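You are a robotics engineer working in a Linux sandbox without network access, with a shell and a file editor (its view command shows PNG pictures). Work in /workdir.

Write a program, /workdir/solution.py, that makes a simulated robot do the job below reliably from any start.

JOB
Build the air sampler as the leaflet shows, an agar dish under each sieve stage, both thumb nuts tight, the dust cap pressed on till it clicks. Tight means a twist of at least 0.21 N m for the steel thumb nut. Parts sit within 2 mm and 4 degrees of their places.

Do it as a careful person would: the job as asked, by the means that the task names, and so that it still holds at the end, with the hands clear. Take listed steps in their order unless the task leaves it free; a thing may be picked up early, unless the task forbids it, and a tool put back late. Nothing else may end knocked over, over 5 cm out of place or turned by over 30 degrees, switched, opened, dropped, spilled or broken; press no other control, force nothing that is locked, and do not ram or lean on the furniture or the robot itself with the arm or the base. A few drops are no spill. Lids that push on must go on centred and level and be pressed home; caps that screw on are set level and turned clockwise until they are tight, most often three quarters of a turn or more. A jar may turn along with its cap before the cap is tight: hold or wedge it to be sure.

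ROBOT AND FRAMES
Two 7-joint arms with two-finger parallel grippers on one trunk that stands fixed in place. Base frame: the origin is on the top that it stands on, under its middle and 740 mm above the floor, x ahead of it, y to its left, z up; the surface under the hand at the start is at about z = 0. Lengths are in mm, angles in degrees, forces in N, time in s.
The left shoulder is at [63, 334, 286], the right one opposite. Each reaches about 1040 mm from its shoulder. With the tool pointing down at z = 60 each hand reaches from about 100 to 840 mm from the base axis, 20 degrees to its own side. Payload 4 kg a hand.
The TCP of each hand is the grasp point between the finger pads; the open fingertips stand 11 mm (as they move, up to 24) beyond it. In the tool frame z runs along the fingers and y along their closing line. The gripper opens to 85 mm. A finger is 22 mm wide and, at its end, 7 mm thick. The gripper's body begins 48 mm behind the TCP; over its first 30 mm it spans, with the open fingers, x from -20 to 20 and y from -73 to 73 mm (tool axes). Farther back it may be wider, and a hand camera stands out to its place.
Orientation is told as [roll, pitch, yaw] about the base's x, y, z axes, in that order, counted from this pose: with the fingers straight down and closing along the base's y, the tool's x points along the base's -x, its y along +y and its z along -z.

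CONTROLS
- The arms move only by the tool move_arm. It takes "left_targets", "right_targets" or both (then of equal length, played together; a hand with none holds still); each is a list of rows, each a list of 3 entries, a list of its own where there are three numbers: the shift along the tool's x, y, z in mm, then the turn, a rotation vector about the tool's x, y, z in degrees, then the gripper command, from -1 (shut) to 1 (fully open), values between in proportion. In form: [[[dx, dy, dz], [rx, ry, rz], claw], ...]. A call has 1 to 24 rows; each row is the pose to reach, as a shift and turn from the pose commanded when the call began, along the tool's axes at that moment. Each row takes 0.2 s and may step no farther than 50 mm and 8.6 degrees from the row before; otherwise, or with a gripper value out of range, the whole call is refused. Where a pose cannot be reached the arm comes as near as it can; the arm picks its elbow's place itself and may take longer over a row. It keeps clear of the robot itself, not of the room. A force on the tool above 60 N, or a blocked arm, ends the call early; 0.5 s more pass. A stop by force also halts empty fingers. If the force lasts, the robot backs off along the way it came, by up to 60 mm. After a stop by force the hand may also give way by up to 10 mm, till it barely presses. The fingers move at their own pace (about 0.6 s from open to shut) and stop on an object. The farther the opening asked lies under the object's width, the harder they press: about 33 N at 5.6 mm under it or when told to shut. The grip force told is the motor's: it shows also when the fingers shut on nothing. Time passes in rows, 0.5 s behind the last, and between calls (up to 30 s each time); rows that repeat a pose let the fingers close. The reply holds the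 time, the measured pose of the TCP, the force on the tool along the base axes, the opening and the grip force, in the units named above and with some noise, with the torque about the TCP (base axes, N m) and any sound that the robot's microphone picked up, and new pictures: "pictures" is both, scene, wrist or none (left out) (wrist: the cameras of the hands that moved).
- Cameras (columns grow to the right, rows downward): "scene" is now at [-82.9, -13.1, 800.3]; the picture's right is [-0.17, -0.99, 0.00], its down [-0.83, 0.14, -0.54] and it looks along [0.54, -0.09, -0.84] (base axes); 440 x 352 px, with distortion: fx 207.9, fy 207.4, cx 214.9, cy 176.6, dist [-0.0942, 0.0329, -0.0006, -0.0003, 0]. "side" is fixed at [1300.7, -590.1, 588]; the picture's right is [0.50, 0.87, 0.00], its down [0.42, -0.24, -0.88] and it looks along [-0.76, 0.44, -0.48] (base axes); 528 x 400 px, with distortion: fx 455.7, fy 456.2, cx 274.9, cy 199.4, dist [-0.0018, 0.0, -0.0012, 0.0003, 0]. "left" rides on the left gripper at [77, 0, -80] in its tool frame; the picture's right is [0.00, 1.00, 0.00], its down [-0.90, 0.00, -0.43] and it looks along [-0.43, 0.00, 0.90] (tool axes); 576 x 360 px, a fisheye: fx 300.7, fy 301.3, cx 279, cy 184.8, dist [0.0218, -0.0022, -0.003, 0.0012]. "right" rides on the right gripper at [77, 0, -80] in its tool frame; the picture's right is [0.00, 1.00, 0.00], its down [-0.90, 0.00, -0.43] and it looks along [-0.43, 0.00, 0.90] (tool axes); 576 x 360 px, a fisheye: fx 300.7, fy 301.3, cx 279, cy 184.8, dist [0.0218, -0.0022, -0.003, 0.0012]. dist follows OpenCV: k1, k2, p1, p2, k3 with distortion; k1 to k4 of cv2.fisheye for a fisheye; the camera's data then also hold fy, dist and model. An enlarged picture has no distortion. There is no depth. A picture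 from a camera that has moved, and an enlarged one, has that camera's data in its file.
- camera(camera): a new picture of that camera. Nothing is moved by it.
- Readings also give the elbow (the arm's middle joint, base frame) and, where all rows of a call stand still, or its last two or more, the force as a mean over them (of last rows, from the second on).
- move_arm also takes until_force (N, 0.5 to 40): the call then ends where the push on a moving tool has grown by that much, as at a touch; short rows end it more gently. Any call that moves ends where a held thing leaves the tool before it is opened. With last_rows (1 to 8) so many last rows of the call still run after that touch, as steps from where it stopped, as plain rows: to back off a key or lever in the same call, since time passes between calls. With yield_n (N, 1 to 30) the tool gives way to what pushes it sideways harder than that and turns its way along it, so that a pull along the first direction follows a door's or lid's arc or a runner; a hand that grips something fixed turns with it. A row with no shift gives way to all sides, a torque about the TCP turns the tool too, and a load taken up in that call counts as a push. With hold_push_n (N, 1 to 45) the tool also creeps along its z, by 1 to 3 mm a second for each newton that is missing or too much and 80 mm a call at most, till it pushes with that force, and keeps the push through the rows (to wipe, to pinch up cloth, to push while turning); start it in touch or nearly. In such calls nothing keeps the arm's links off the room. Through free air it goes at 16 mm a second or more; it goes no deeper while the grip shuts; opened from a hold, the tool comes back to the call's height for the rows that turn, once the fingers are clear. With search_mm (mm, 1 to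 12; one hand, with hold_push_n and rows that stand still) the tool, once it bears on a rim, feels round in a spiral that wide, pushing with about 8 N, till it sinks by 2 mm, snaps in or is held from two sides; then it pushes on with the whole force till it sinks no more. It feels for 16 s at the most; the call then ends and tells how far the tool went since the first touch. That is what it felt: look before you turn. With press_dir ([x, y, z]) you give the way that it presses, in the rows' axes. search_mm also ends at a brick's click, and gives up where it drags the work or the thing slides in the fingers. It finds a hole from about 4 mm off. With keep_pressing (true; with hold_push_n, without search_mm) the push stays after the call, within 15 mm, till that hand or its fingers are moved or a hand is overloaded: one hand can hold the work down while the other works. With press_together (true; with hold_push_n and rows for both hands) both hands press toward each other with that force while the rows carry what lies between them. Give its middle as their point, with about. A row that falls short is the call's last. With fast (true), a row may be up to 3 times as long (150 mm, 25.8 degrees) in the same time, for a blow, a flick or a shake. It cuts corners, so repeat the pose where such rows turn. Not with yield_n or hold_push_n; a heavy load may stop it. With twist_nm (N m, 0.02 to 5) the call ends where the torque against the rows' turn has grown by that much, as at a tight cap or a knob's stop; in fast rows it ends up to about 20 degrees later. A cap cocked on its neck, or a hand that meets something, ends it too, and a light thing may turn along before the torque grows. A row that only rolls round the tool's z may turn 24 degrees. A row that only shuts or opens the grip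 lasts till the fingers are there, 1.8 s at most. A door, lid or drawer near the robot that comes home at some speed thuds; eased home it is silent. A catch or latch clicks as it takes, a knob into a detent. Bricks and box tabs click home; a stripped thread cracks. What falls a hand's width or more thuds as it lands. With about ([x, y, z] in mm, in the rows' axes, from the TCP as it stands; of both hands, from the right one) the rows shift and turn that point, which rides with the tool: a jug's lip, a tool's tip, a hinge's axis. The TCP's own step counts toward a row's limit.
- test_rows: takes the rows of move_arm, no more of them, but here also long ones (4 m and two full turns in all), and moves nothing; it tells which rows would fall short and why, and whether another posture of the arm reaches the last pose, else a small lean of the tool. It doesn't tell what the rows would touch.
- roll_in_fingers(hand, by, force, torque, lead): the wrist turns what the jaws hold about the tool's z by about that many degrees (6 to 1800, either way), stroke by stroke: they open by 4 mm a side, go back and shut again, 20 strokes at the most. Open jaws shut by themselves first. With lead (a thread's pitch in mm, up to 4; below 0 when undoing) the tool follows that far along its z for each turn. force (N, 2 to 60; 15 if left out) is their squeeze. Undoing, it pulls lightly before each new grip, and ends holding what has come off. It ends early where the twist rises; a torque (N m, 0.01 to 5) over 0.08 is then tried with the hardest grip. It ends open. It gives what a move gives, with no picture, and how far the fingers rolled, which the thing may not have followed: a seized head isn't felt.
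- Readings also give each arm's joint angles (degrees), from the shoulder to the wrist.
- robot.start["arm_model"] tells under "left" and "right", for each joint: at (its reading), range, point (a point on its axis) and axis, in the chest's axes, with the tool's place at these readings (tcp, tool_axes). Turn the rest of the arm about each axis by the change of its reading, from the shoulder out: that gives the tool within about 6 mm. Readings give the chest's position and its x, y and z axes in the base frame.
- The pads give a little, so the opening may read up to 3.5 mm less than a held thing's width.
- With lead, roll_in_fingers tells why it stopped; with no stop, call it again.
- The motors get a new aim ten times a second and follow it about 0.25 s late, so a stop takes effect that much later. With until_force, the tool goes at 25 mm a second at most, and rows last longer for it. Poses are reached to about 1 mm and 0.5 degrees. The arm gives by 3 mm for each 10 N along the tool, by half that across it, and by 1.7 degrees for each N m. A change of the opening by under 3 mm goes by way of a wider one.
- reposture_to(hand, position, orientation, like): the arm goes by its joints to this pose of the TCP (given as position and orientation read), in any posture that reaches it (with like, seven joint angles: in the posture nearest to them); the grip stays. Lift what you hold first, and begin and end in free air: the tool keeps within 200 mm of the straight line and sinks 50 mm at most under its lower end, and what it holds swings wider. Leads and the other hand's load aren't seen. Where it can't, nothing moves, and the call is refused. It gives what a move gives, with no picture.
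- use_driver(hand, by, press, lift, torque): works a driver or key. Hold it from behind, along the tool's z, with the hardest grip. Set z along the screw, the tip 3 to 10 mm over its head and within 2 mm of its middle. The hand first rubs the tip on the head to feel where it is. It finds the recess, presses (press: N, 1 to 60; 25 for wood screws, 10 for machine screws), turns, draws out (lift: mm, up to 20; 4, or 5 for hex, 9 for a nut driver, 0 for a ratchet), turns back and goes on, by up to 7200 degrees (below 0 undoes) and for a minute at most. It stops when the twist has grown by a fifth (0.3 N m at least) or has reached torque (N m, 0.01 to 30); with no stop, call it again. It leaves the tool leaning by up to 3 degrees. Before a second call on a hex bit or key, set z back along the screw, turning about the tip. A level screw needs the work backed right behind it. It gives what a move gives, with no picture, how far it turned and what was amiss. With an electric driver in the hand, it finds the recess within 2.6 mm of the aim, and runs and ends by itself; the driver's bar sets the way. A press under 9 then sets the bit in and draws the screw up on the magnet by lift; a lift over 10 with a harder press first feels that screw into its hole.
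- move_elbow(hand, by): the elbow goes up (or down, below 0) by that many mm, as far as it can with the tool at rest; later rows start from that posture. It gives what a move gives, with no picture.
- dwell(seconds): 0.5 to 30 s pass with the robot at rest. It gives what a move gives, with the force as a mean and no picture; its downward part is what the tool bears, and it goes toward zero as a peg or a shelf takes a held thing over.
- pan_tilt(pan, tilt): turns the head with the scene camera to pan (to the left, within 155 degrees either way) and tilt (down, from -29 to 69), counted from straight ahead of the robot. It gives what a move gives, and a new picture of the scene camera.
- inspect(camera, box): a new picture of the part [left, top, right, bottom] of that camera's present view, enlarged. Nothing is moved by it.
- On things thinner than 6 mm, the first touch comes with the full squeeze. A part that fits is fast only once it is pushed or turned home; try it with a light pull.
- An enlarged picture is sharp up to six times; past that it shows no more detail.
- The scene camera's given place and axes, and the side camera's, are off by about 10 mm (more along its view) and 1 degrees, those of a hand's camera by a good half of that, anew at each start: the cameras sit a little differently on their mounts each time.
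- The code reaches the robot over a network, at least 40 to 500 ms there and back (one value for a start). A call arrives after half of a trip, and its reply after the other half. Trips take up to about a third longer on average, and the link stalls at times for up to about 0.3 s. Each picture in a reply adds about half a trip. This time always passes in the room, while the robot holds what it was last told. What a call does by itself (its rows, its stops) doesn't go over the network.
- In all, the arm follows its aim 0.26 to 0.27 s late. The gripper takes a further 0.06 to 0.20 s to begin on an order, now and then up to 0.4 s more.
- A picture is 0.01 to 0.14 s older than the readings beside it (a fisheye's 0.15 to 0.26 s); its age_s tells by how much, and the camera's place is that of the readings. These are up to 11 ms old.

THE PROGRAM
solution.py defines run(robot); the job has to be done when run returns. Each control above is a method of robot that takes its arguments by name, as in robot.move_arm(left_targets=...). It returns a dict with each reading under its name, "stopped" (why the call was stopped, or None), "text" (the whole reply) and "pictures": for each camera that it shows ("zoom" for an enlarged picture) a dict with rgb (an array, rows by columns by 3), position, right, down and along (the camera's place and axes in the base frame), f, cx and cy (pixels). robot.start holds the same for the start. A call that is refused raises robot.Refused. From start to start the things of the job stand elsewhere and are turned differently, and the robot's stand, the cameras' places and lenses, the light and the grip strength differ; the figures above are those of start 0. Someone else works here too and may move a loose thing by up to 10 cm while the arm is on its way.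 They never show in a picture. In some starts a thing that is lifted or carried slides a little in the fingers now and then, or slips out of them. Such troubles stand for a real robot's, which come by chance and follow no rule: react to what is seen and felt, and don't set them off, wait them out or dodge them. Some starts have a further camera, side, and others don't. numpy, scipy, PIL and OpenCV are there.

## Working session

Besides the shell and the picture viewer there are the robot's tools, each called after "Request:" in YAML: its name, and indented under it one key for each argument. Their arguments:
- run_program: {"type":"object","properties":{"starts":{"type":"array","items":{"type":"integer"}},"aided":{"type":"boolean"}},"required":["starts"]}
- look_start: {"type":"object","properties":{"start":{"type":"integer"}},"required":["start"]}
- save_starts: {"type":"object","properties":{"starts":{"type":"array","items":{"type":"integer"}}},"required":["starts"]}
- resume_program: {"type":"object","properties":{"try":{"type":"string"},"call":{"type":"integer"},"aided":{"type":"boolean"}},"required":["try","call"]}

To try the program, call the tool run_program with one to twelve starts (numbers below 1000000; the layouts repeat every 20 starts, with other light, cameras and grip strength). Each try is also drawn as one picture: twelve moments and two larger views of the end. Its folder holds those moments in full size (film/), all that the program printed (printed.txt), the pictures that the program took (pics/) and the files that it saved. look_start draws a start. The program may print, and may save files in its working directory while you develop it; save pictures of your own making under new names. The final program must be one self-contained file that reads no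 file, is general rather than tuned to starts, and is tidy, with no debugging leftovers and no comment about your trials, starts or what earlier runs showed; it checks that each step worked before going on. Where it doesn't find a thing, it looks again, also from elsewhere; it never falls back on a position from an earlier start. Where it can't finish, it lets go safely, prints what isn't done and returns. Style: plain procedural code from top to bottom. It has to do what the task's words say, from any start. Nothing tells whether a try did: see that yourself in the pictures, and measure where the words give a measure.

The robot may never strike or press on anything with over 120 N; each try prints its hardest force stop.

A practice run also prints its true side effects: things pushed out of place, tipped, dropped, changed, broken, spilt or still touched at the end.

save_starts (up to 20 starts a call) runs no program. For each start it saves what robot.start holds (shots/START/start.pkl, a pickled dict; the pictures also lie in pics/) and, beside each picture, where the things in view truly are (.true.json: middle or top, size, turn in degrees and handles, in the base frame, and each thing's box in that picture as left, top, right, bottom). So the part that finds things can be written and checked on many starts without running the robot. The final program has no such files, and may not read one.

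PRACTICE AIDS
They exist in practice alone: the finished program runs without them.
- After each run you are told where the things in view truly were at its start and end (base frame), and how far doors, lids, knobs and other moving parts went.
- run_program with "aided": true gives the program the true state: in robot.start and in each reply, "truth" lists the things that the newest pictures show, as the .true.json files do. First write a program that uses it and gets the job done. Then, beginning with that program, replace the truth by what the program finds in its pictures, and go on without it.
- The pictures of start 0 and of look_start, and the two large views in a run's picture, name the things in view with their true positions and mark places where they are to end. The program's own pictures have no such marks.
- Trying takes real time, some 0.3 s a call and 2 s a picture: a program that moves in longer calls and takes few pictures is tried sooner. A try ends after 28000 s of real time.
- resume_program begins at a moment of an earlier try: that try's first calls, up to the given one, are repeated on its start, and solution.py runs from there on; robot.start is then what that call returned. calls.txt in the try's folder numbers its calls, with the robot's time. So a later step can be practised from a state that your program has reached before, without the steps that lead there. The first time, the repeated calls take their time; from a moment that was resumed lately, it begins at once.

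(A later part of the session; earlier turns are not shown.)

```bash
cd /workdir/dev; cat src/40_see.py
```

```text
# ---------------------------------------------------------------- pictures

def enlarge(camera, box):
    """A pinhole picture of a part of a camera's view."""
    picture = S.robot.inspect(camera=camera, box=[int(value) for value in box])["pictures"]["zoom"]
    left, _, right = np.linalg.svd(np.array([picture["right"], picture["down"], picture["along"]], float).T)
    return SimpleNamespace(camera=camera, rgb=np.asarray(picture["rgb"], np.float32), f=picture["f"],
                           position=np.array(picture["position"], float), axes=left @ right,
                           middle=np.array([picture["cx"], picture["cy"]]))


def zoom(hand, target, radius):
    """An enlarged picture of what lies within the radius round the target."""
    lens = S.lens[hand]
    position, axes = measured(hand)
    looking = axes @ rotation([0, -CAMERA_PITCH, 0]) @ rotation([0, 0, 90])
    raw = SimpleNamespace(camera=hand, position=position + axes @ CAMERA_IN_TOOL, axes=looking, f=1.0, middle=0.0)
    slope = project(raw, target[:3])
    steepness = max(np.linalg.norm(slope), 1e-6)
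    middle = np.array([lens["cx"], lens["cy"]]) + lens["f"] * np.arctan(steepness) * slope / steepness
    half = max(36.0, lens["f"] * np.arctan(radius / np.linalg.norm(target[:3] - raw.position)))
    size = np.array(lens["rgb"].shape[1::-1])
    low, high = np.clip(middle - half, 0, size), np.clip(middle + half, 0, size)
    if (high - low).min() < 24:
        raise Setback(f"the {hand} camera does not face its target")
    view = enlarge(hand, (*low, *high))
    view.tool, view.opening = (position, axes), S.reading[hand + "_gripper_width"]
    return view


def eye(view, mount=None):
    """The camera's place, corrected for how it sits on its mount."""
    return view.position + view.axes @ (S.mount[view.camera] if mount is None else mount)[:3]


def project(view, points, mount=None):
    """Pixels of points. A mount holds the camera's shift, its turn and its lens's error in percent."""
    mount = S.mount[view.camera] if mount is None else mount
    local = (points - eye(view, mount)) @ (view.axes @ rotation(mount[3:6]))
    slope = local[..., :2] / np.maximum(local[..., 2:], 1.0)
    steepness = np.linalg.norm(slope, axis=-1, keepdims=True) + 1e-9
    angle = np.minimum(np.arctan(steepness) * (1 + mount[6] / 100), 1.5)
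    return view.middle + view.f * slope * np.tan(angle) / steepness


def inside(view, pixels, margin=2.0):
    return ((pixels >= margin) & (pixels < np.array(view.rgb.shape[1::-1]) - 1 - margin)).all(-1)


def sample(image, pixels):
    spots = pixels.reshape(-1, pixels.shape[-2] if pixels.ndim > 1 else 1, 2).astype(np.float32)
    values = cv2.remap(image, spots, None, cv2.INTER_LINEAR, borderMode=cv2.BORDER_REPLICATE)
    return values.reshape(*pixels.shape[:-1], -1)


def pixels_per_mm(view, point):
    return view.f / ((point[:3] - view.position) @ view.axes[:, 2])


def top_view(view, image, centre, half, step):
    """The level plane through the centre as seen in the image, and which of it is in view."""
    ticks = np.arange(-half, half + step / 2, step)
    xs, ys = np.meshgrid(centre[0] + ticks[::8], centre[1] + ticks[::8])
    coarse = project(view, np.stack([xs, ys, np.full_like(xs, centre[2])], -1)).astype(np.float32)
    shrink = np.array([[0.125, 0, 0], [0, 0.125, 0]])
    pixels = cv2.warpAffine(coarse, shrink, (len(ticks),) * 2, flags=cv2.INTER_LINEAR | cv2.WARP_INVERSE_MAP,
                            borderValue=(-1e4, -1e4))
    return cv2.remap(image, pixels, None, cv2.INTER_LINEAR, borderMode=cv2.BORDER_REPLICATE), inside(view, pixels)


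def edge_field(image, faint):
    """Edges as doubled-angle vectors, of about length 1 where they are clear, whatever their sign."""
    gx, gy = (cv2.Sobel(image, cv2.CV_32F, *order, scale=0.125) for order in ((1, 0), (0, 1)))
    xx, yy, xy = (gx * gx).mean(-1), (gy * gy).mean(-1), (gx * gy).mean(-1)
    around = cv2.dilate(xx + yy, np.ones((3, 3)))
    return np.stack([xx - yy, 2 * xy], -1) / (around + faint ** 2)[..., None]


def hue_and_saturation(view, rgb):
    """With the light's colour taken out; the bench, which fills most of a picture, is bluish grey."""
    light = np.median(view.rgb[::8, ::8].reshape(-1, 3), axis=0) / BENCH_TINT
    hue, saturation = [], []
    for colour in (rgb / (light / light.max()), rgb):
        hsv = cv2.cvtColor(colour.astype(np.float32).reshape(-1, 1, 3), cv2.COLOR_RGB2HSV).reshape(rgb.shape)
        hue.append(hsv[..., 0])
        saturation.append(hsv[..., 1])
    return hue[0], np.minimum(*saturation)


# ---------------------------------------------------------------- outlines of the things

def ring(radius, z, weight=1.0, centre=(0.0, 0.0), gap=1.5):
    """A circular edge as rows of point, tangent and weight."""
    out = compass(np.linspace(0, 360, max(int(2 * np.pi * radius / gap), 32), endpoint=False))
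    return np.c_[[*centre, z] + radius * out, np.cross(UP[:3], out), np.full(len(out), weight)]


def rectangle(half_length, half_width, z, gap=2.0):
    """A level rectangle; its short sides weigh as much as its long ones."""
    corners = np.array([[1, 1, 0], [-1, 1, 0], [-1, -1, 0], [1, -1, 0]]) * [half_length, half_width, 0] + [0, 0, z]
    sides = []
    for start, end in zip(corners, np.roll(corners, -1, 0)):
        length = np.linalg.norm(end - start)
        points = np.linspace(start, end, int(length / gap))[1:-1]
        sides.append(np.c_[points, np.tile(np.r_[(end - start) / length, 2 * half_width / length], (len(points), 1))])
    return np.vstack(sides)


def outline_of(kind):
    rings = [ring(*corner) for corner in SECTIONS.get(kind, []) if corner[2]]
    if kind == "yoke":
        rings = [ring(9.0, 10.0, 0.5)] + [ring(5.0, 10.0, 0.3, (x, 0)) for x in (-ROD_OFFSET, ROD_OFFSET)]
    return np.vstack(rings + ([rectangle(*OBLONGS[kind])] if kind in OBLONGS else []))


def solid_of(kind):
    """The section as a mask with ten cells to the mm, and a free margin of 1 mm underneath."""
    corners = np.round((np.array(SECTIONS[kind])[:, :2] + [0, 1]) * 100).astype(np.int32)
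    return cv2.resize(cv2.fillPoly(np.zeros((6000, 3300), np.uint8), [corners + 5], 255), (330, 600), interpolation=cv2.INTER_AREA)


def add_toppled(kind, upright, angle, righted, least=0.35):
    """Adds the kind that a part becomes by toppling; its underside goes up on the side of its x."""
    axes, section, size = rotation([0, -angle, 0]), np.array(SECTIONS[upright]), KINDS[upright]
    corners = np.vstack([ring(radius, z)[:, :3] for radius, z, _ in section]) @ axes.T
    waist = section[section[:, 0] > section[:, 0].max() - 0.3, 1].mean() * axes[:, 2]
    origin = -np.array([waist[0], 0.0, corners[:, 2].min()])
    corners, outline = corners + origin, OUTLINES[upright]
    TOPPLED[kind] = SimpleNamespace(upright=upright, righted=righted, axes=axes, origin=origin, front=corners[:, 0].max())
    OUTLINES[kind] = np.c_[origin + outline[:, :3] @ axes.T, outline[:, 3:6] @ axes.T, outline[:, 6]]
    middle, half_length = waist[2] + origin[2], np.abs(corners[:, 0]).max() if angle < 180 else 0.0
    KINDS[kind] = Kind(size.radius, corners[:, 2].max(), 2 * section[:, 0].max(), max(middle - 11, 2.5),
                       max(middle - 5, min(middle + 1, 10.0)), half_length, least)


OUTLINES = {kind: outline_of(kind) for kind in (*SECTIONS, *OBLONGS)}
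SOLIDS = {kind: solid_of(kind) for kind in SECTIONS}
TOPPLED = {}
add_toppled("lying cone", "cone", 113, "cone")
for flat_kind, least_upturned in (("dish", 0.585), ("stage", 0.46), ("nut", 0.5), ("cap", 0.5)):
    add_toppled("lying " + flat_kind, flat_kind, 90, flat_kind)
    add_toppled("upturned " + flat_kind, flat_kind, 180, "lying " + flat_kind, least_upturned)


def upright_kind(kind):
    return TOPPLED[kind].upright if kind in TOPPLED else kind


def lies_of(kind):
    """The kinds that a part of this kind may be after a fall, the upright one first."""
    return [upright_kind(kind)] + [other for other in TOPPLED if upright_kind(other) == upright_kind(kind)]


def lying(kind):
    return kind in TOPPLED and KINDS[kind].half_length > 0


def behind_fingers(view, points):
    position, axes = view.tool
    rays = (points + np.linspace(0, 0.9, 19)[:, None, None] * (eye(view) - points) - position) @ axes
    beside = np.abs(rays[..., 1]) - view.opening / 2
    return ((np.abs(rays[..., 0]) < 13) & (beside > -1) & (beside < 18) & (rays[..., 2] < fingertip(view.opening) + 1)).any(0)


def flanks(kind, seen_from):
    """The straight lines along which a lying part's walls turn away from the eye."""
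    lie, rows = TOPPLED[kind], []
    seen_from, section = (seen_from - lie.origin) @ lie.axes, np.array(SECTIONS[lie.upright])
    for (radius, z, _), (next_radius, next_z, _) in zip(section, section[1:]):
        if z - next_z > 6:
            slope = (next_radius - radius) / (next_z - z)
            cosine = (radius + slope * (seen_from[2] - z)) / np.hypot(*seen_from[:2])
            for out in compass(bearing(seen_from) + np.array([1, -1]) * np.degrees(np.arccos(np.clip(cosine, -1, 1)))):
                ends = lie.origin + np.array([radius * out + z * UP[:3], next_radius * out + next_z * UP[:3]]) @ lie.axes.T
                along = (ends[1] - ends[0]) / np.linalg.norm(ends[1] - ends[0])
                rows += [[*point, *along, 3.0] for point in np.linspace(*ends, int((z - next_z) / 1.5))]
    return rows


def facing(view, kind, place):
    """The rows of the outline that the thing itself does not hide from the view."""
    outline, seen_from = OUTLINES[kind], (eye(view) - place[:3]) @ place_axes(place)
    if kind in OBLONGS:
        return outline
    if lying(kind):
        outline = np.vstack([outline, flanks(kind, seen_from)])
    sight = seen_from - outline[:, :3]
    sight /= np.linalg.norm(sight, axis=1, keepdims=True)
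    rays = outline[:, :3] + np.r_[0.5:8:0.5, 8:50:2][:, None, None] * sight
    if kind in TOPPLED:
        rays = (rays - TOPPLED[kind].origin) @ TOPPLED[kind].axes
    cells = 10 * np.stack([np.hypot(rays[..., 0], rays[..., 1]), rays[..., 2] + 1], -1)
    return outline[(sample(SOLIDS[upright_kind(kind)], cells) < 190).all((0, 2))]


def outline_in(view, kind, place):
    """The outline as the view shows it: points in the thing's frame, pixels, normals, weights and the share in view."""
    outline = facing(view, kind, place)
    points = placed(outline[:, :3], place)
    pixels = project(view, points)
    along = project(view, placed(outline[:, :3] + 0.1 * outline[:, 3:6], place)) - pixels
    normals = along[:, ::-1] * [1, -1] / (np.linalg.norm(along, axis=1, keepdims=True) + 1e-9)
    shown = inside(view, pixels) & ~behind_fingers(view, points)
    return SimpleNamespace(points=outline[shown, :3], pixels=pixels[shown], normals=normals[shown],
                           weights=outline[shown, 6], share=outline[shown, 6].sum() / max(outline[:, 6].sum(), 1))


def agreement(view, seen, pixels, scale):
    """How well the picture's edges at these pixels run along the outline's, point by point."""
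    blur = 0.6 if scale < 3 else 0.9
    fields = view.__dict__.setdefault("edges", {})
    if blur not in fields:
        fields[blur] = edge_field(cv2.GaussianBlur(view.rgb, (0, 0), blur), FAINT_EDGE / (0.4 + blur))
    x, y = seen.normals.T
    return (sample(fields[blur], pixels) * np.c_[x * x - y * y, 2 * x * y]).sum(-1)


def support(view, kind, place):
    """How well the picture's edges bear out a thing at a place, from 0 to about 1."""
    seen, scale = outline_in(view, kind, place), pixels_per_mm(view, place)
    if seen.share < 0.5:
        return 0.0
    slack = np.array([-1, 0, 1])[:, None, None] * max(0.2 * scale, 1.0)
    return np.average(agreement(view, seen, seen.pixels + slack * seen.normals, scale).max(0), weights=seen.weights) * np.sqrt(seen.share)


def best_of(view, kind, place, changes):
    """Tries all these changes of the place, and gives the place that the picture's edges bear out best."""
    seen = outline_in(view, kind, place)
    if seen.share < 0.3:
        return place
    pick = slice(None, None, 1 + len(seen.points) // 300)
    seen = SimpleNamespace(**{name: getattr(seen, name)[pick] for name in ("points", "pixels", "normals", "weights")})
    slopes = np.array([project(view, placed(seen.points, place + step)) - seen.pixels for step in np.eye(6)], np.float32)
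    scores = [agreement(view, seen, seen.pixels + np.tensordot(batch, slopes, 1), pixels_per_mm(view, place)) @ seen.weights
              for batch in np.array_split(changes.astype(np.float32), 1 + len(changes) // 2000)]
    return place + changes[np.argmax(np.concatenate(scores))]


def changes_along(*ways):
    """All combinations of steps along the ways, each given as a direction, a reach and a step."""
    ticks = np.meshgrid(*[np.arange(-round(reach / step), round(reach / step) + 1) * step for _, reach, step in ways])
    return np.stack(ticks, -1).reshape(-1, len(ways)) @ np.array([direction for direction, _, _ in ways])


def edge_matches(view, kind, place, window):
    """For the outline's points, the nearest clear edge within the window (mm) along their normals."""
    seen, scale = outline_in(view, kind, place), pixels_per_mm(view, place)
    seen.view, normals = view, seen.normals
    if len(normals) < 8:
        return seen
    offsets = np.arange(-8, 9) * max(window * scale, 2.0) / 7
    smooth = cv2.GaussianBlur(view.rgb, (0, 0), max(0.6, 0.1 * scale))
    spots = seen.pixels[:, None] + offsets[:, None] * normals[:, None]
    aside = 0.25 * scale * (normals[:, ::-1] * [1, -1])[:, None]
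    rise = sum(sample(smooth, spots + step * aside + 0.5 * normals[:, None])
               - sample(smooth, spots + step * aside - 0.5 * normals[:, None]) for step in (-1, 0, 1)) / 3
    strength = np.sqrt((rise ** 2).mean(-1)) * scale
    before, middle, after = strength[:, :-2], strength[:, 1:-1], strength[:, 2:]
    merit = (middle > before) * (middle >= after) * np.sqrt(middle) * np.exp(-1.5 * (offsets[1:-1] / offsets[-2]) ** 2)
    rows, best = np.arange(len(normals)), merit.argmax(1)
    before, middle, after = before[rows, best], middle[rows, best], after[rows, best]
    shift = offsets[best + 1] + 0.5 * (offsets[1] - offsets[0]) * (after - before) / np.maximum(2 * middle - before - after, 1e-6)
    seen.pixels = seen.pixels + (merit[rows, best] > 0)[:, None] * shift[:, None] * normals
    seen.weights = (merit[rows, best] > 0) * np.sqrt(seen.weights) * middle / np.hypot(middle, 4 * FAINT_EDGE) / scale
    return seen


def misfit(match, place, mount=None):
    """How far the outline lies from its matched edges, in mm, eased for strays and scaled for least squares."""
    gaps = ((project(match.view, placed(match.points, place), mount) - match.pixels) * match.normals).sum(1)
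    gaps = gaps * match.weights / EDGE_ERROR
    return np.sign(gaps) * np.sqrt(np.log1p(gaps ** 2) * 40 / max(len(gaps), 40))


def refine(views, kind, place, spread, windows):
    """The place that best fits the edges in the views. The spread tells how far each figure may stray."""
    expected, spread = place, np.array(spread, float)
    free = spread > 0
    place = np.array(place, float)
    for window in windows:
        matches = [edge_matches(view, kind, place, window) for view in views]

        def residuals(values):
            place[free] = values
            return np.concatenate([misfit(match, place) for match in matches] + [(values - expected[free]) / spread[free]])

        place[free] = least_squares(residuals, place[free], method="lm", max_nfev=80).x
    return place


def towards_eye(view, place):
    """The change of a place that raises it by 1 mm and leaves it where it is in the picture."""
    sight = eye(view) - place[:3]
    return np.r_[sight / sight[2], 0.0, 0.0, 0.0]


def tipping(kind, axis):
    """The change of a place that tips it by one degree about a level axis through its top."""
    return np.r_[np.cross(KINDS[kind].height * UP[:3], np.radians(axis)), 0.0, axis[:2]]


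def fit(view, kind, place, reach, rise=0.0, turn=0.0, tip=None):
    """The place of a thing that may be off by so much sideways, in height, in yaw, and tipped as given."""
    scale = pixels_per_mm(view, place)
    step, size = max(0.25, 1.0 / scale), np.abs(OUTLINES[kind][:, :2]).max()
    depth_step = 1.5 * step * (eye(view)[2] - place[2]) / size
    for share, coarseness in ((1.0, 1.4), (0.2, 1.0)):
        ways = [(ALONG_X, max(share * reach, 3 * step), coarseness * step), (ALONG_Y, max(share * reach, 3 * step), coarseness * step)]
        if rise:
            ways.append((towards_eye(view, place), max(share * rise, depth_step / 2), coarseness * depth_step / 2))
        if turn:
            ways.append((ABOUT_Z, share * turn, np.degrees(coarseness * step / size)))
        if tip is not None:
            ways.append((tip, 15.0 * share, np.degrees(2 * coarseness * step / size)))
        place = best_of(view, kind, place, changes_along(*ways))
    spread = np.array([1.0, 1.0, 2.0 * (rise > 0), 1.0 * (turn > 0)] + [2.0 * (tip is not None)] * 2)
    return refine([view], kind, place, spread * max(1.0, 6 / scale), (1.8 * step, 1.4 * step))


def fit_freely(view, other, kind, place):
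    """The place of a thing that may be tipped any way: the other view tells how far it is from the first."""
    step, size = max(0.4, 1.0 / pixels_per_mm(view, place)), np.abs(OUTLINES[kind][:, :2]).max()
    spread = (2, 2, 4, 2.0 * (KINDS[kind].half_length > 0), 5, 5)
    for reach, rise, tip in ((1.6, 16, 16), (0.8, 4, 6)):
        sideways = [(ALONG_X, reach, step), (ALONG_Y, reach, step)]
        tips = [(tipping(kind, axis), tip, np.degrees(1.5 * reach / size)) for axis in np.eye(3)[:2]]
        place = best_of(view, kind, place, changes_along(*sideways, *tips))
        place = best_of(other, kind, place, changes_along(*sideways, (towards_eye(view, place), rise, 1.0)))
        place = refine([view, other], kind, place, spread, (3 * step, 1.5 * step))
    return place


# ---------------------------------------------------------------- finding things

def peaks_of(total, step, half, least):
    """The peaks of a top view within reach of its middle, the highest first: row, column and offset of each."""
    peaks = np.argwhere((total == cv2.dilate(total, np.ones((int(15 / step),) * 2))) & (total > least))
    peaks = peaks[np.argsort(-total[tuple(peaks.T)])]
    offsets = np.c_[(peaks[:, ::-1] - (len(total) - 1) / 2) * step, np.zeros(len(peaks))]
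    return [(*peak, offset) for peak, offset in zip(peaks, offsets) if np.abs(offset).max() <= half]


def odd_spots(view, kind, centre, half):
    """Where something of about this kind's size stands out from the bench, away from all that is known."""
    step, radius, things = 2.0, KINDS[kind].radius, obstacles(view.camera, [S.stray])
    image, seen = top_view(view, view.rgb, centre + radius * UP[:3], 8 * step * np.ceil((half + 60) / step / 8), step)
    odd = np.linalg.norm(image - cv2.medianBlur(image.astype(np.uint8), 75), axis=-1)
    odd = cv2.GaussianBlur(np.minimum(odd, 40) * seen, (0, 0), 0.5 * radius / step)
    for _, _, offset in peaks_of(odd, step, half, 14):
        middle = centre + offset + radius * UP[:3]
        ray = middle + np.arange(-radius, 200, 4)[:, None] * towards_eye(view, middle)[:3]
        if distances(ray, things).min() > 3 and not behind_fingers(view, middle[None])[0]:
            yield centre + offset


def lying_at(view, kind, spot):
    """The place near the spot that suits a lying part best, sought in a coarse picture."""
    radius = KINDS[kind].radius
    factor = min(28 / radius / pixels_per_mm(view, spot), 1.0)
    coarse = SimpleNamespace(**vars(view))
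    coarse.rgb = cv2.resize(view.rgb, None, fx=factor, fy=factor, interpolation=cv2.INTER_AREA)
    coarse.f, coarse.middle, coarse.edges = factor * view.f, factor * (view.middle + 0.5) - 0.5, {}
    changes = changes_along(*[(way, 0.7 * max(radius, KINDS[kind].half_length), radius / 20) for way in (ALONG_X, ALONG_Y)])
    places = [best_of(coarse, kind, place_at(*spot, yaw), changes) for yaw in np.arange(0, 360, 7.5)]
    places = [fit(view, kind, place, 2.0, turn=6.0) for place in sorted(places, key=lambda place: -support(coarse, kind, place))[:4]]
    return max(places, key=lambda place: support(view, kind, place))


def likely_places(view, kind, centre, half, count):
    """The places near the centre where the edges on the thing's top fit best, by trying them all."""
    if lying(kind):
        return [lying_at(view, kind, spot) for spot in islice(odd_spots(view, kind, centre[:3], half), 3)]
    oblong = kind in OBLONGS
    outline = rectangle(*OBLONGS[kind], 1.0) if oblong else np.vstack([ring(*circle, gap=0.5) for circle in TOP_RINGS[kind]])
    step = max(1.5, half / 150) if oblong else max(0.5, half / 320)
    reach = int(np.linalg.norm(outline[:, :2], axis=1).max() / step) + 3
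    size = 8 * step * np.ceil((half + (110 if oblong else 30)) / step / 8)
    fields = view.__dict__.setdefault("planes", {})
    for z in np.unique(outline[:, 2].round()):
        if (z, size, *centre[:3]) not in fields:
            smooth = cv2.GaussianBlur(view.rgb, (0, 0), max(0.3, 0.5 * step * pixels_per_mm(view, centre)))
            image, seen = top_view(view, smooth, centre[:3] + [0, 0, z], size, step)
            fields[z, size, *centre[:3]] = edge_field(image, FAINT_EDGE * min(step, 1.0)) * seen[..., None]
    yaws, totals = np.arange(0, 180, 2.5) if oblong else [0.0], []
    for yaw in yaws:
        turned, total = rotation([0, 0, yaw]), 0.0
        cells = np.round(outline[:, :3] @ turned.T / step).astype(int) + reach
        doubled = 2 * np.radians(bearing(outline[:, 3:6]) + yaw + 90)
        for z in np.unique(outline[:, 2].round()):
            level = outline[:, 2].round() == z
            for layer, wave in enumerate((np.cos, np.sin)):
                kernel = np.zeros((2 * reach + 1,) * 2)
                np.add.at(kernel, (cells[level, 1], cells[level, 0]), (wave(doubled) * outline[:, 6])[level] / outline[:, 6].sum())
                total = total + cv2.filter2D(fields[z, size, *centre[:3]][..., layer], -1, kernel)
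        totals.append(cv2.GaussianBlur(total, (0, 0), 0.7))
    total, best = np.max(totals, 0), np.argmax(totals, 0)
    return [place_at(*(centre[:3] + offset), yaws[best[i, j]]) for i, j, offset in peaks_of(total, step, half, 0.1)[:count]]


def colour_at(view, place, radius, z):
    """The median colour on a circle round the thing's axis."""
    return np.median(sample(view.rgb, project(view, placed(ring(radius, z)[:, :3], place))), axis=0)


def richest_tint(view, place, radii, z):
    """The hue and saturation of the most coloured quarter of these circles, which glare has bleached least."""
    colours = sample(view.rgb, project(view, placed(np.vstack([ring(radius, z)[:, :3] for radius in radii]), place)))
    saturation = hue_and_saturation(view, colours)[1]
    return hue_and_saturation(view, np.median(colours[saturation >= np.percentile(saturation, 75)], axis=0))


def stage_name(hue, richness):
    name = min(STAGE_HUES, key=lambda colour: abs(wrap(hue - STAGE_HUES[colour])))
    return name if richness > (0.3 if name == "blue" else 0.16) else None


def name_of_toppled(view, kind, place):
    upright, size = upright_kind(kind), KINDS[kind]
    hue, richness = richest_tint(view, place, np.array([0.2, 0.4, 0.6]) * size.radius, size.height / 2)
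    if upright == "stage":
        return stage_name(hue, richness)
    if upright == "dish":
        suits = 15 < hue < 75 and richness > 0.1 and (richness < 0.45 or lying(kind))
    else:
        suits = hue_and_saturation(view, colour_at(view, place, 0.75 * size.radius, 0.7 * size.height))[1] < 0.3
    return upright if suits else None


def name_by_looks(view, kind, place):
    """The name of the thing, if its colours suit the kind."""
    if kind in TOPPLED:
        return name_of_toppled(view, kind, place)
    radius, z = {"stage": (20.7, 26), "dish": (11, 10), "cone": (22, 20), "yoke": (13, 10), "nut": (9, 15), "cap": (8, 16)}[kind]
    face, bench = colour_at(view, place, radius, z), np.median(view.rgb[::8, ::8])
    saturation = hue_and_saturation(view, face)[1]
    coloured = saturation > 0.22 or face.max() > 240
    if kind == "stage":
        return stage_name(*richest_tint(view, place, (18, 19.5, 21, 22.5, 24), 23)) if coloured else None
    if kind == "dish":
        hue, richness = richest_tint(view, place, (8, 11, 13.5, 15.5), 10)
        rim_hue, rim_saturation = hue_and_saturation(view, colour_at(view, place, 22, 13))
        rimmed = place[2] == 0 and abs(wrap(rim_hue - 30)) < 50 and rim_saturation > 0.5 * saturation
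        suits = coloured and richness > 0.1 and 20 < hue < 75 and not rimmed
    elif kind == "yoke":
        suits = face.mean() < 0.75 * bench
    elif kind == "cap":
        suits = saturation < 0.15 and min(face.mean(), colour_at(view, place, 2, z).mean()) > min(1.1 * bench, 245)
    else:
        suits = max(saturation, hue_and_saturation(view, colour_at(view, place, *TOP_RINGS[kind][0]))[1]) < 0.3
    return kind if suits else None


def sightings(view, kind, centre, half, count=8):
    """The things of one kind that the view shows near the centre."""
    found = []
    for place in likely_places(view, kind, centre, half, count):
        name = name_by_looks(view, kind, place)
        if name is not None:
            if kind in OBLONGS:
                place = refine([view], kind, place, (2, 2, 0, 2, 0, 0), (2.5, 1.5))
            found.append(SimpleNamespace(kind=kind, name=name, place=place, view=view, score=support(view, kind, place)))
    return found


def leaflet_in(view):
    """How well the leaflet's coloured drawings fit the view at best, and the middle of its lower edge there."""
    step, half, slope = 6.0, 1056.0, np.radians(LEAFLET_SLOPE)
    hue, saturation = hue_and_saturation(view, view.rgb)
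    paper = np.clip(5 * (view.rgb[..., 0] / np.percentile(view.rgb[..., 0], 35) - 1.25), 0, 1) * (saturation < 0.25)
    layers = []
    for colour, _, up in LEAFLET_SPOTS:
        ink = np.exp(-(wrap(hue - STAGE_HUES[colour]) / (25 if colour in COLOURS[:2] else 14)) ** 2)
        ink = ink * np.clip(5 * saturation - 1.2, 0, 1)
        image, seen = top_view(view, np.dstack([ink, paper]).astype(np.float32), UP[:3] * up * np.sin(slope), half, step)
        ink, around = (cv2.GaussianBlur(image[..., i] * seen, (0, 0), blur / step) for i, blur in enumerate((12, 25)))
        layers.append(np.sqrt(np.minimum(ink, 0.4)) * np.minimum(3 * around, 1))
    best = (0.0, None)
    for yaw in np.arange(0, 360, 2.5):
        total = 0.0
        for layer, (_, along, up) in zip(layers, LEAFLET_SPOTS):
            dx, dy, _ = (along * compass(yaw) + up * np.cos(slope) * compass(yaw + 90)) / step
            total = total + cv2.warpAffine(layer, np.array([[1, 0, -dx], [0, 1, -dy]]), layer.shape) / len(layers)
        _, score, _, (i, j) = cv2.minMaxLoc(total)
        if score > best[0]:
            best = (score, place_at(i * step - half, j * step - half, yaw=yaw))
    return best
```

```bash
cd /workdir/dev; cat src/50_stock.py
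```

```text
# ---------------------------------------------------------------- taking stock

def use(hand):
    """Gets the other arm out of this one's way."""
    for other in HANDS:
        if other != hand:
            park(other)


def hidden(view, point, things):
    sight = eye(view) - point
    ray = point + np.arange(2.0, min(np.linalg.norm(sight) - 60, 300), 4.0)[:, None] * sight / np.linalg.norm(sight)
    return distances(ray, np.array(things)).min() < 0


def top_of(thing):
    return placed(UP[:3] * KINDS[thing.kind].height, thing.place)


def loose_parts():
    return [part for part in S.parts if not part.fitted]


def on_bench(part):
    return part.place[2] == 0


def standing(part):
    return on_bench(part) and part.kind not in TOPPLED


def doubtful(part):
    return part.score < KINDS[part.kind].least + 0.08


def overlap(one, other):
    """Whether two things would stand in one another."""
    return any(distances(top_of(a)[None] * [1, 1, 0], np.array(part_obstacles(b))).min() < 0.6 * KINDS[a.kind].radius
               for a, b in ((one, other), (other, one)))


def kinds_sought():
    """A part is sought upturned once one of its kind has fallen, and lying only while that one is missing."""
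    return [kind for kind in KINDS if kind not in TOPPLED or any(
        upright_kind(part.kind) == upright_kind(kind) and (part.name in missing() or not lying(kind)) for part in S.fallen)]


def parts_in(view, centre, half):
    """The parts that the view shows on the bench; of two claims on one spot the stronger stands."""
    fixed = obstacles(view.camera, loose_parts())
    claims = [seen for kind in kinds_sought() for seen in sightings(view, kind, centre, half, 3 if kind == "yoke" else 7)
              if seen.score > KINDS[kind].least and not hidden(view, top_of(seen), fixed)
              and distances(top_of(seen)[None], fixed).min() > 0.3 * KINDS[kind].radius]
    kept = []
    for seen in sorted(claims, key=lambda claim: KINDS[claim.kind].least - claim.score):
        if not any(overlap(seen, other) or hidden(view, top_of(seen), part_obstacles(other))
                   or hidden(view, top_of(other), part_obstacles(seen)) for other in kept):
            kept.append(seen)
    return kept


def take_stock(hand, centre, radius):
    """Takes a picture round the centre and brings the list of loose parts up to date with it.

    Only a close picture can tell that a part is gone, or overrule a clearer sighting.
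    """
    centre = np.r_[centre[:2], 0.0]
    view = zoom(hand, centre, radius)
    close, unseen = radius < 160, loose_parts()
    for seen in parts_in(view, centre, radius):
        rivals = [part for part in loose_parts() if overlap(part, seen)]
        unseen = [part for part in unseen if not overlap(part, seen)]
        if close or all(part.score < seen.score for part in rivals):
            for part in rivals:
                forget(part)
            part = next((part for part in rivals if part.name == seen.name), SimpleNamespace(fitted=False, failures=0))
            part.kind, part.name, part.place, part.score = seen.kind, seen.name, seen.place, seen.score
            S.parts.append(part)
            if not doubtful(part):
                S.bench.append(part.place[:2])
    for part in unseen if close else []:
        top = top_of(part)
        in_view = (np.abs(top - centre)[:2].max() < radius - 5 and inside(view, project(view, top), 50)
                   and not behind_fingers(view, top[None])[0] and not hidden(view, top, obstacles(hand, [part])))
        if in_view and support(view, part.kind, part.place) < 0.7 * KINDS[part.kind].least:
            forget(part)


def known(part):
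    return any(other is part for other in S.parts)


def forget(part):
    S.parts = [other for other in S.parts if other is not part]


def lose_track(part):
    """Has the next recovery look for the part round where it was last."""
    forget(part)
    S.stray = part


def missing():
    names = [part.name for part in S.parts + [held.part for held in S.held.values() if held]]
    return [name for name in sorted(set(STEPS)) if names.count(name) < STEPS.count(name)]


def bench_spots(hand, around, shift=0.0):
    """The middles of the pictures that cover this hand's side of the bench, the nearest first."""
    spots = [np.array([x + shift, SIDE[hand] * (y + shift), 0.0]) for x in (40, 360, 680, 980) for y in (90, 400)]
    return sorted(spots, key=lambda spot: np.linalg.norm(spot[:2] - around[:2]))


def find_leaflet():
    height, width = np.shape(S.lens["scene"]["rgb"])[:2]
    best = (0.0, None)
    for pan, tilt in ((0, 69), (0, 45), (50, 60), (-50, 60), (140, 69), (-140, 69)):
        note(S.robot.pan_tilt(pan=pan, tilt=tilt))
        best = max(best, leaflet_in(enlarge("scene", (0, 0, width, height))), key=lambda found: found[0])
        if best[0] > 0.25:
            break
    if best[0] < 0.15:
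        raise Setback("the leaflet is nowhere to be seen")
    S.leaflet = best[1]


def look_closer_at_leaflet(hand):
    middle = S.leaflet[:3] + 80 * compass(S.leaflet[3] + 90) + 160 * UP[:3]
    if np.linalg.norm(middle - S.base[:3]) < 420 and middle[0] > 0 and go_and_view(hand, middle, (380, 460)):
        score, place = leaflet_in(zoom(hand, middle, 260))
        if score > 0.25 and np.linalg.norm(place[:2] - S.leaflet[:2]) < 60:
            S.leaflet = place


def base_in(view, centre, half):
    """The base's place as this view alone tells it, or None."""
    def fitted_base(place):
        changes = changes_along((ALONG_X, 7, 1), (ALONG_Y, 7, 1), (towards_eye(view, place), 24, 3), (ABOUT_Z, 1.5, 0.75))
        return refine([view], "base", best_of(view, "base", place, changes), (3, 3, 8, 1, 1, 1), (2.5, 1.5, 1.0))

    for place in likely_places(view, "base", centre, half, 3):
        if not hidden(view, place[:3], leaflet_obstacles()):
            place = fitted_base(fitted_base(place))
            if support(view, "base", place) > 0.63:
                return place
    return None


def find_base():
    for shift in (0.0, -150.0):
        for hand in reversed(HANDS):
            use(hand)
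            for spot in bench_spots(hand, np.array([380.0, 0.0]), shift):
                if go_and_view(hand, spot, (480, 600, 720)):
                    place = base_in(zoom(hand, spot, 300), spot, 300)
                    if place is not None:
                        S.base = place_at(*place[:2], yaw=place[3])
                        return
    raise Setback("the sampler's base is nowhere to be seen")


def adjust_camera(hand, matches):
    """Solves for the camera's mount and the base's place from the edges matched in several views."""
    expected = np.r_[np.zeros(7), S.base[:2], 0.0, S.base[3]]
    spread = np.array([8, 8, 8, 1, 1, 1, 0.3, 30, 30, 0.05, 5])

    def residuals(values):
        gaps = [misfit(match, place_at(*values[7:]), values[:7]) for match in matches]
        return np.concatenate(gaps + [(values - expected) / spread])

    def rough(values):
        return np.sign(residuals(values)) * np.sqrt(np.expm1(np.minimum(residuals(values) ** 2, 50)))

    values = np.r_[S.mount[hand], S.base[:4]]
    for function in (rough, residuals):
        values = least_squares(function, values, x_scale=spread, max_nfev=40).x
    S.mount[hand], S.base = values[:7], place_at(*values[7:])


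def calibrate(hand):
    """Finds how the hand's camera sits on its mount, by looking at the base from several sides."""
    outward, views, matches = bearing(S.base[:3] - SHOULDER[hand]), [], []
    for turn, lean, aside, span in ((-115, 0, 0, 330), (-40, 25, 120, 400), (-40, 25, -120, 400),
                                    (20, 0, 0, 330), (50, 40, 0, 400), (115, 0, 0, 330)):
        target = S.base[:3] + aside * compass(outward + turn + 90)
        if go_and_view(hand, target, (span, span + 70, span + 140), outward + turn, lean):
            view = zoom(hand, S.base, 135)
            place = base_in(view, S.base, 35)
            if place is not None:
                place[3] = S.base[3] + wrap(2 * (place[3] - S.base[3])) / 2
                views.append(view)
                matches.append(edge_matches(view, "base", place, 1.0))
    if len(views) < 4:
        raise Setback(f"the {hand} camera does not see the base from enough sides")
    adjust_camera(hand, matches)
    for window in (2.5, 1.2):
        S.calibration[hand] = [edge_matches(view, "base", S.base, window) for view in views]
        adjust_camera(hand, S.calibration[hand])


def calibrate_close_up(hand):
    """Adds views of the base's ring from where the parts will be held."""
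    matches = S.calibration[hand]
    for heading in building_headings(hand)[::-1]:
        travel(hand, np.r_[S.base[:2], 72.0, heading, 0.0], 66.0)
        view = zoom(hand, S.base[:3] + (SEAT_Z + SPIGOT) * UP[:3], 42)
        place = fit(view, "seat", S.base, 5.0, 6.0)
        if support(view, "seat", place) > 0.4:
            matches.append(edge_matches(view, "seat", place, 0.4))
    adjust_camera(hand, matches)


def search(hand, shift=0.0):
    """Looks over the hand's side of the bench until no part is missing."""
    use(hand)
    if hand not in S.calibration:
        base = S.base
        try:
            calibrate(hand)
        finally:
            S.base = base
    for spot in bench_spots(hand, S.base, shift):
        if missing() and go_and_view(hand, spot, (450, 560, 700)):
            take_stock(hand, spot, 290)


def search_everywhere(name=None):
    """Searches with both hands, and again from elsewhere, until the named part (or every part) is known."""
    rounds = product((0.0, -160.0, 80.0), sorted(HANDS, key=lambda hand: hand != S.builder))
    for shift, hand in sorted(rounds, key=lambda turn: not outer_side_open(turn[1])):
        if missing() if name is None else name in missing():
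            try:
                search(hand, shift)
            except Setback as setback:
                print(setback)


def search_near(hand, place):
    """Looks for a missing part round the place where it was last, closely at first."""
    spot = np.r_[place[:2], 0.0]
    for radius, ranges in ((150, (260, 320, 380)), (290, (450, 560, 700))):
        if missing() and go_and_view(hand, spot, ranges):
            take_stock(hand, spot, radius)


def fallen_in(views, part, kind):
    """How well two views show a fallen part as this kind, and where: flat on the bench, or resting on something."""
    size, things = KINDS[kind], obstacles(views[0].camera, [part])
    twins = [other.place for other in S.parts if other.name == part.name]

    def plausible(view, place):
        rim = placed(np.array([0.0, 0.7 * size.radius, size.height]), place)
        under, top = distances(np.array([place[:3], rim]), things).min(1)
        borne = place[2] == 0 or place[2] > -2 and under < max(size.radius, size.half_length) + 6
        new = all(np.linalg.norm(place[:3] - twin[:3]) > 18 for twin in twins)
        return borne and top > -2 and new and name_by_looks(view, kind, place) == part.name

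    found = [(0.0, None)]
    for view, other in (views, views[::-1]):
        claims = [place for z in np.arange(0.0, 1 if lying(kind) else part.place[2] + 8, 8)
                  for place in likely_places(view, kind, np.r_[part.place[:2], z], 80.0, 3) if plausible(view, place)]
        for claim in sorted(claims, key=lambda place: -support(view, kind, place))[:4]:
            if claim[2] == 0:
                flat = [fit(either, kind, claim, 2.0, turn=2.0 * (size.half_length > 0)) for either in views]
                found.append((np.mean([support(either, kind, place) for either, place in zip(views, flat)]), np.mean(flat, 0)))
            if not lying(kind):
                place = fit_freely(view, other, kind, claim)
                found.append((plausible(view, place) * np.mean([support(either, kind, place) for either in views]) - 0.02, place))
    score, place = max(found, key=lambda claim: claim[0])
    return SimpleNamespace(kind=kind, place=place, score=score, margin=score - size.least)


def find_stray():
    """Looks from two sides for the part that has fallen: right under where it was, lower down, then farther afield."""
    part = S.stray
    S.fallen.append(part)
    hand = min(S.calibration, key=lambda hand: np.linalg.norm(S.aim[hand][:3] - part.place[:3]))
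    outward, size = bearing(part.place[:3] - SHOULDER[hand]), max(KINDS[part.kind].half_length, 30.0)
    use(hand)
    for z in sorted({max(part.place[2] - 25, 0.0), 0.0}, reverse=True):
        spot = np.r_[part.place[:2], z]
        views = [zoom(hand, spot, 70 + size) for turn in (-65, 65)
                 if go_and_view(hand, spot, (240, 290, 350), outward + turn)]
        if len(views) < 2:
            continue
        seen = max((fallen_in(views, part, kind) for kind in lies_of(part.kind)), key=lambda claim: claim.margin)
        if seen.margin > 0.03:
            flat = seen.place[2] < 2.5 and np.hypot(*seen.place[4:]) < 4
            part.kind, part.place = seen.kind, place_at(*seen.place[:2], yaw=seen.place[3]) if flat else seen.place
            S.parts, S.stray = S.parts + [part], None
            return
    S.stray = None
    search_near(hand, part.place)
```

```bash
cd /workdir/dev; cat src/60_handle.py
```

```text
# ---------------------------------------------------------------- picking up

def backed_off(poses, distance):
    return poses - distance * np.concatenate([tool_axes(poses)[..., 2], 0 * poses[..., :2]], -1)


def foot_of(part):
    """Where the part would stand if it were set upright about the height at which the pads take it."""
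    taken = (KINDS[part.kind].grip + 6) * UP[:3]
    return placed(taken, part.place) - taken


def grasp_poses(part, headings, lean, cramped=False):
    """Poses with the pads on the part's axis and the fingers' lowest corner at its gripping height.

    To right a part, the fingers also keep behind its far side, on which it is to be set down.
    """
    kind, side = KINDS[part.kind], -1 if lean < 0 else 1
    grip = kind.high_grip if cramped else kind.grip
    poses = np.c_[np.zeros((len(headings), 3)), headings, np.full(len(headings), lean)]
    axes = tool_axes(poses)
    ahead = -side * 11 * max(1 - abs(lean) / 45, 0) ** 2
    if lean == RIGHTING_LEAN:
        ahead = min(TOPPLED[part.kind].front - 2.5, 11) - 22 * np.cos(np.radians(lean))
    corner = foot_of(part) + grip * UP[:3] + ahead * compass(poses[:, 3])
    poses[:, :3] = corner + side * 11 * axes[..., 0] - fingertip(kind.width) * axes[..., 2]
    return poses


def grasps(hand, part, lean, skew=0, cramped=False):
    """Clear grasps of the part with this lean, the roomiest first.

    Skew turns the fingers off the yoke's length. A cramped grasp takes the part high up, with little room to spare.
    """
    kind, things = KINDS[part.kind], obstacles(hand, [part], other_parked=True)
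    headings = np.arange(0.0, 360, 5 if cramped else 10)
    if kind.half_length:
        headings = part.place[3] + np.unique([0] if lean == RIGHTING_LEAN else [skew, -skew, 180 + skew, 180 - skew])
    width = kind.width / np.cos(np.radians(skew)) + 22 * np.tan(np.radians(skew))
    found = []
    for pose in grasp_poses(part, headings, lean, cramped):
        way = np.array([backed_off(pose, distance) for distance in (0, 20, 45, 80, LOOK_BACK)] + [pose + 45 * UP])
        arm = posture(hand, way)
        if not arm.good.all():
            continue
        for spare in (8, 5) if cramped else (16, 8):
            gap = min(clearance(hand, way, width + spare, things).min(), clearance(hand, way[4:5], 85.0, things)[0])
            if gap > (0.5 if cramped else 4):
                found.append(SimpleNamespace(hand=hand, pose=pose, opening=width + spare, skew=skew, cramped=cramped,
                                             merit=min(gap, 25) + spare - 0.06 * arm.turned[0] * (not cramped)))
                break
    return sorted(found, key=lambda grasp: -grasp.merit)


def grasp_choices(part):
    """Grasps by preference: one that rights a toppled part, upright by the building hand, else leaning as little as may be."""
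    skews = (0, 15, 30, 42) if part.kind == "yoke" else (0,)
    options = list(product(HANDS, (0, 8, -8, 16, -16, 24, -24, 32, -32, 40, 48, 55), skews, (False, True)))
    if part.kind in TOPPLED and on_bench(part):
        options += [(hand, RIGHTING_LEAN, 0, False) for hand in HANDS]

    def effort(option):
        hand, lean, skew, cramped = option
        awkward = -20 if lean == RIGHTING_LEAN else abs(lean) + skew + 100 * cramped
        return awkward + (0 if hand == S.builder else 10 if outer_side_open(hand) else 200)

    for hand, lean, skew, cramped in sorted(options, key=effort):
        yield from grasps(hand, part, lean, skew, cramped)[:3]


def approach(part):
    """Brings a hand to where it looks down its fingers at the part, and gives the grasp."""
    for grasp in islice(grasp_choices(part), 9):
        if grasp.hand not in S.calibration:
            search(grasp.hand)
        use(grasp.hand)
        try:
            travel(grasp.hand, backed_off(grasp.pose, LOOK_BACK), 85.0)
            return grasp
        except Blocked:
            continue
    if doubtful(part):
        forget(part)
    raise Setback(f"the {part.name} cannot be reached")


def close_up(hand, kind, place):
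    size = KINDS[kind]
    return zoom(hand, place[:3] + size.height / 2 * UP[:3], max(size.radius, size.half_length, size.height / 2) + 14)


def locate(hand, part, reach):
    """Measures the part's place in a close picture. Tells whether it is within reach of where it was thought."""
    view, upturned = close_up(hand, part.kind, part.place), "upturned " + part.kind
    place = fit(view, part.kind, part.place, reach, turn=4.0 * (KINDS[part.kind].half_length > 0))
    score = support(view, part.kind, place)
    if upturned in kinds_sought() and name_by_looks(view, upturned, place):
        if support(view, upturned, fit(view, upturned, place, 2.5)) - KINDS[upturned].least > score - KINDS[part.kind].least:
            return False
    found = score > CLEAR_SUPPORT - 0.07 * on_bench(part) - 0.05 * (part.kind in TOPPLED)
    if found:
        part.place = place
    return found


def pick_up(part):
    """Takes the part off the bench and gives the grasp by which it is held."""
    grasp, kind = approach(part), KINDS[part.kind]
    hand, heading, lean = grasp.hand, grasp.pose[3], grasp.pose[4]
    if standing(part):
        take_stock(hand, part.place, 125)
    if not known(part):
        search_near(hand, part.place)
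        raise Setback(f"the {part.name} is not where it was")
    choices = [choice for choice in grasps(hand, part, lean, grasp.skew, grasp.cramped)
               if abs(wrap(choice.pose[3] - heading)) < 25]
    if not choices or KINDS[part.kind] is not kind:
        raise Setback(f"the {part.name} needs another grasp")
    grasp, yaw = choices[0], part.place[3]
    glide(hand, backed_off(grasp.pose, 34 if part.kind != "cone" else 40), grasp.opening)
    if not locate(hand, part, 12 if lying(part.kind) else 6):
        lose_track(part)
        raise Setback(f"the {part.name} is not where it was")
    heading = grasp.pose[3] + (wrap(2 * (part.place[3] - yaw)) / 2 if kind.half_length else 0)
    pose = grasp_poses(part, [heading], lean, grasp.cramped)[0]
    settle(hand, backed_off(pose, kind.height - kind.grip + 6), 1.2)
    if feel_along(hand, pose, 7.0, 3.0):
        raise Setback(f"the fingers met something on the way to the {part.name}")
    width = set_fingers(hand, 0.0)[hand + "_gripper_width"]
    if not -4 < width - kind.width < (12 if grasp.skew else 2):
        raise Setback(f"the fingers closed to {width:.0f} mm on the {part.name}")
    hold_as_placed(hand, part, place_at(*foot_of(part), part.place[3] if lying(part.kind) else heading))
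    S.held[hand].origin[1] = 0.0
    forget(part)
    glide(hand, pose + 30 * UP, speed=12.0)
    return grasp


# ---------------------------------------------------------------- putting down

def look_at_load(hand):
    """Measures how the part sits between the fingers. It is taken to have slid or tipped only if that fits clearly better."""
    kind, expected = S.held[hand].part.kind, held_place(hand)
    view, turn = close_up(hand, kind, expected), 3.0 * (kind in OBLONGS)
    tip = tipping(kind, measured(hand)[1][:, 1])
    place = fit(view, kind, expected, 2.5, turn=turn)
    place = better_of(view, kind, place, fit(view, kind, expected - 2 * ALONG_Z, 6.0, 6.0, turn / 3))
    if support(view, kind, place) < CLEAR_SUPPORT + 0.1:
        place = better_of(view, kind, place, fit(view, kind, expected - 2 * ALONG_Z, 5.0, 6.0, tip=tip))
    hold_as_placed(hand, S.held[hand].part, place)


def better_of(view, kind, plain, other):
    return other if support(view, kind, other) > support(view, kind, plain) + 0.04 else plain


def carry_pose(held, spot, heading):
    """The pose that holds the part upright with its underside at the spot."""
    upright = held.axes[:, 2]
    lean = max(np.degrees(np.arctan2(upright[0], -upright[2])), LEAST_LEAN)
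    pose = np.r_[0.0, 0.0, 0.0, heading, lean if abs(lean) > 1.0 else 0.0]
    pose[:3] = spot[:3] - tool_axes(pose) @ held.origin
    return pose


def tip_forward(held):
    """Has a toppled part carried, and so set down, a quarter turn nearer to upright."""
    lie = TOPPLED[held.part.kind]
    held.part.kind, held.origin, held.axes = lie.righted, held.origin + held.axes @ lie.origin, held.axes @ lie.axes
    if lie.righted in TOPPLED:
        held.axes = held.axes @ TOPPLED[lie.righted].axes.T
        held.origin = held.origin - held.axes @ TOPPLED[lie.righted].origin


def release(hand, z):
    """Lets go of the part, which stands at this height, and lifts the fingers off it."""
    part, place = S.held[hand].part, held_place(hand)
    part.place, S.held[hand] = place_at(*place[:2], z, place[3]), None
    S.parts.append(part)
    set_fingers(hand, S.reading[hand + "_gripper_width"] + 14)
    glide(hand, S.aim[hand] + 38 * UP, speed=15.0)


def free_spots(hand):
    """Free spots on the bench for the held part, with headings, from which it can be righted or else be taken upright."""
    held, things = S.held[hand], obstacles(hand)
    kind, opening = KINDS[held.part.kind], S.reading[hand + "_gripper_width"] + 14
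    takers, leans = ({S.builder, hand}, (RIGHTING_LEAN, 0)) if held.part.kind in TOPPLED else ({S.builder}, (0,))
    spots = lattice((-100, -600, 0), (900, 600, 0), 25)[:, :3]
    spots = spots[Delaunay(np.array(S.bench)).find_simplex(spots[:, :2]) >= 0]
    room = distances(spots + 5 * UP[:3], things).min(1) - max(kind.radius, kind.half_length)
    costs = (0.15 * np.abs(np.linalg.norm(spots - SHOULDER[S.builder] * [1, 1, 0], axis=1) - 430)
             + 0.03 * np.linalg.norm(spots - S.aim[hand][:3], axis=1) - np.minimum(room, 55))
    for lean in leans:
        offered = []
        for spot, turn in product(spots[np.argsort(costs)][room[np.argsort(costs)] > 8], (0, 30, -30, 60, -60, 90, -90, 120, -120)):
            if len(offered) == 5 or any(np.linalg.norm(spot - other) < 60 for other in offered):
                continue
            pose = carry_pose(held, spot, bearing(spot - SHOULDER[hand]) + turn)
            way = np.array([pose, pose + 60 * UP])
            there = SimpleNamespace(kind=held.part.kind, place=place_at(*spot, bearing(tool_axes(pose) @ held.axes[:, 0])))
            if (posture(hand, way).good.all() and clearance(hand, way, opening, things, held).min() > 10
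                    and any(grasps(taker, there, lean) for taker in takers)):
                offered.append(spot)
                yield spot, pose[3]


def set_aside(hand):
    """Puts the held part down on a free piece of bench or, with no way to one, on what is right below it."""
    for spot, heading in free_spots(hand):
        try:
            travel(hand, carry_pose(S.held[hand], spot + 16 * UP[:3], heading))
        except Blocked:
            continue
        feel_along(hand, carry_pose(S.held[hand], spot - 8 * UP[:3], heading), 3.0, 2.0)
        release(hand, 0.0)
        return
    part = S.held[hand].part
    feel_along(hand, S.aim[hand] - (held_place(hand)[2] + 8) * UP, 3.0, 2.0)
    release(hand, held_place(hand)[2])
    lose_track(part)
    raise Setback(f"there is no free spot for the {part.name}")
```

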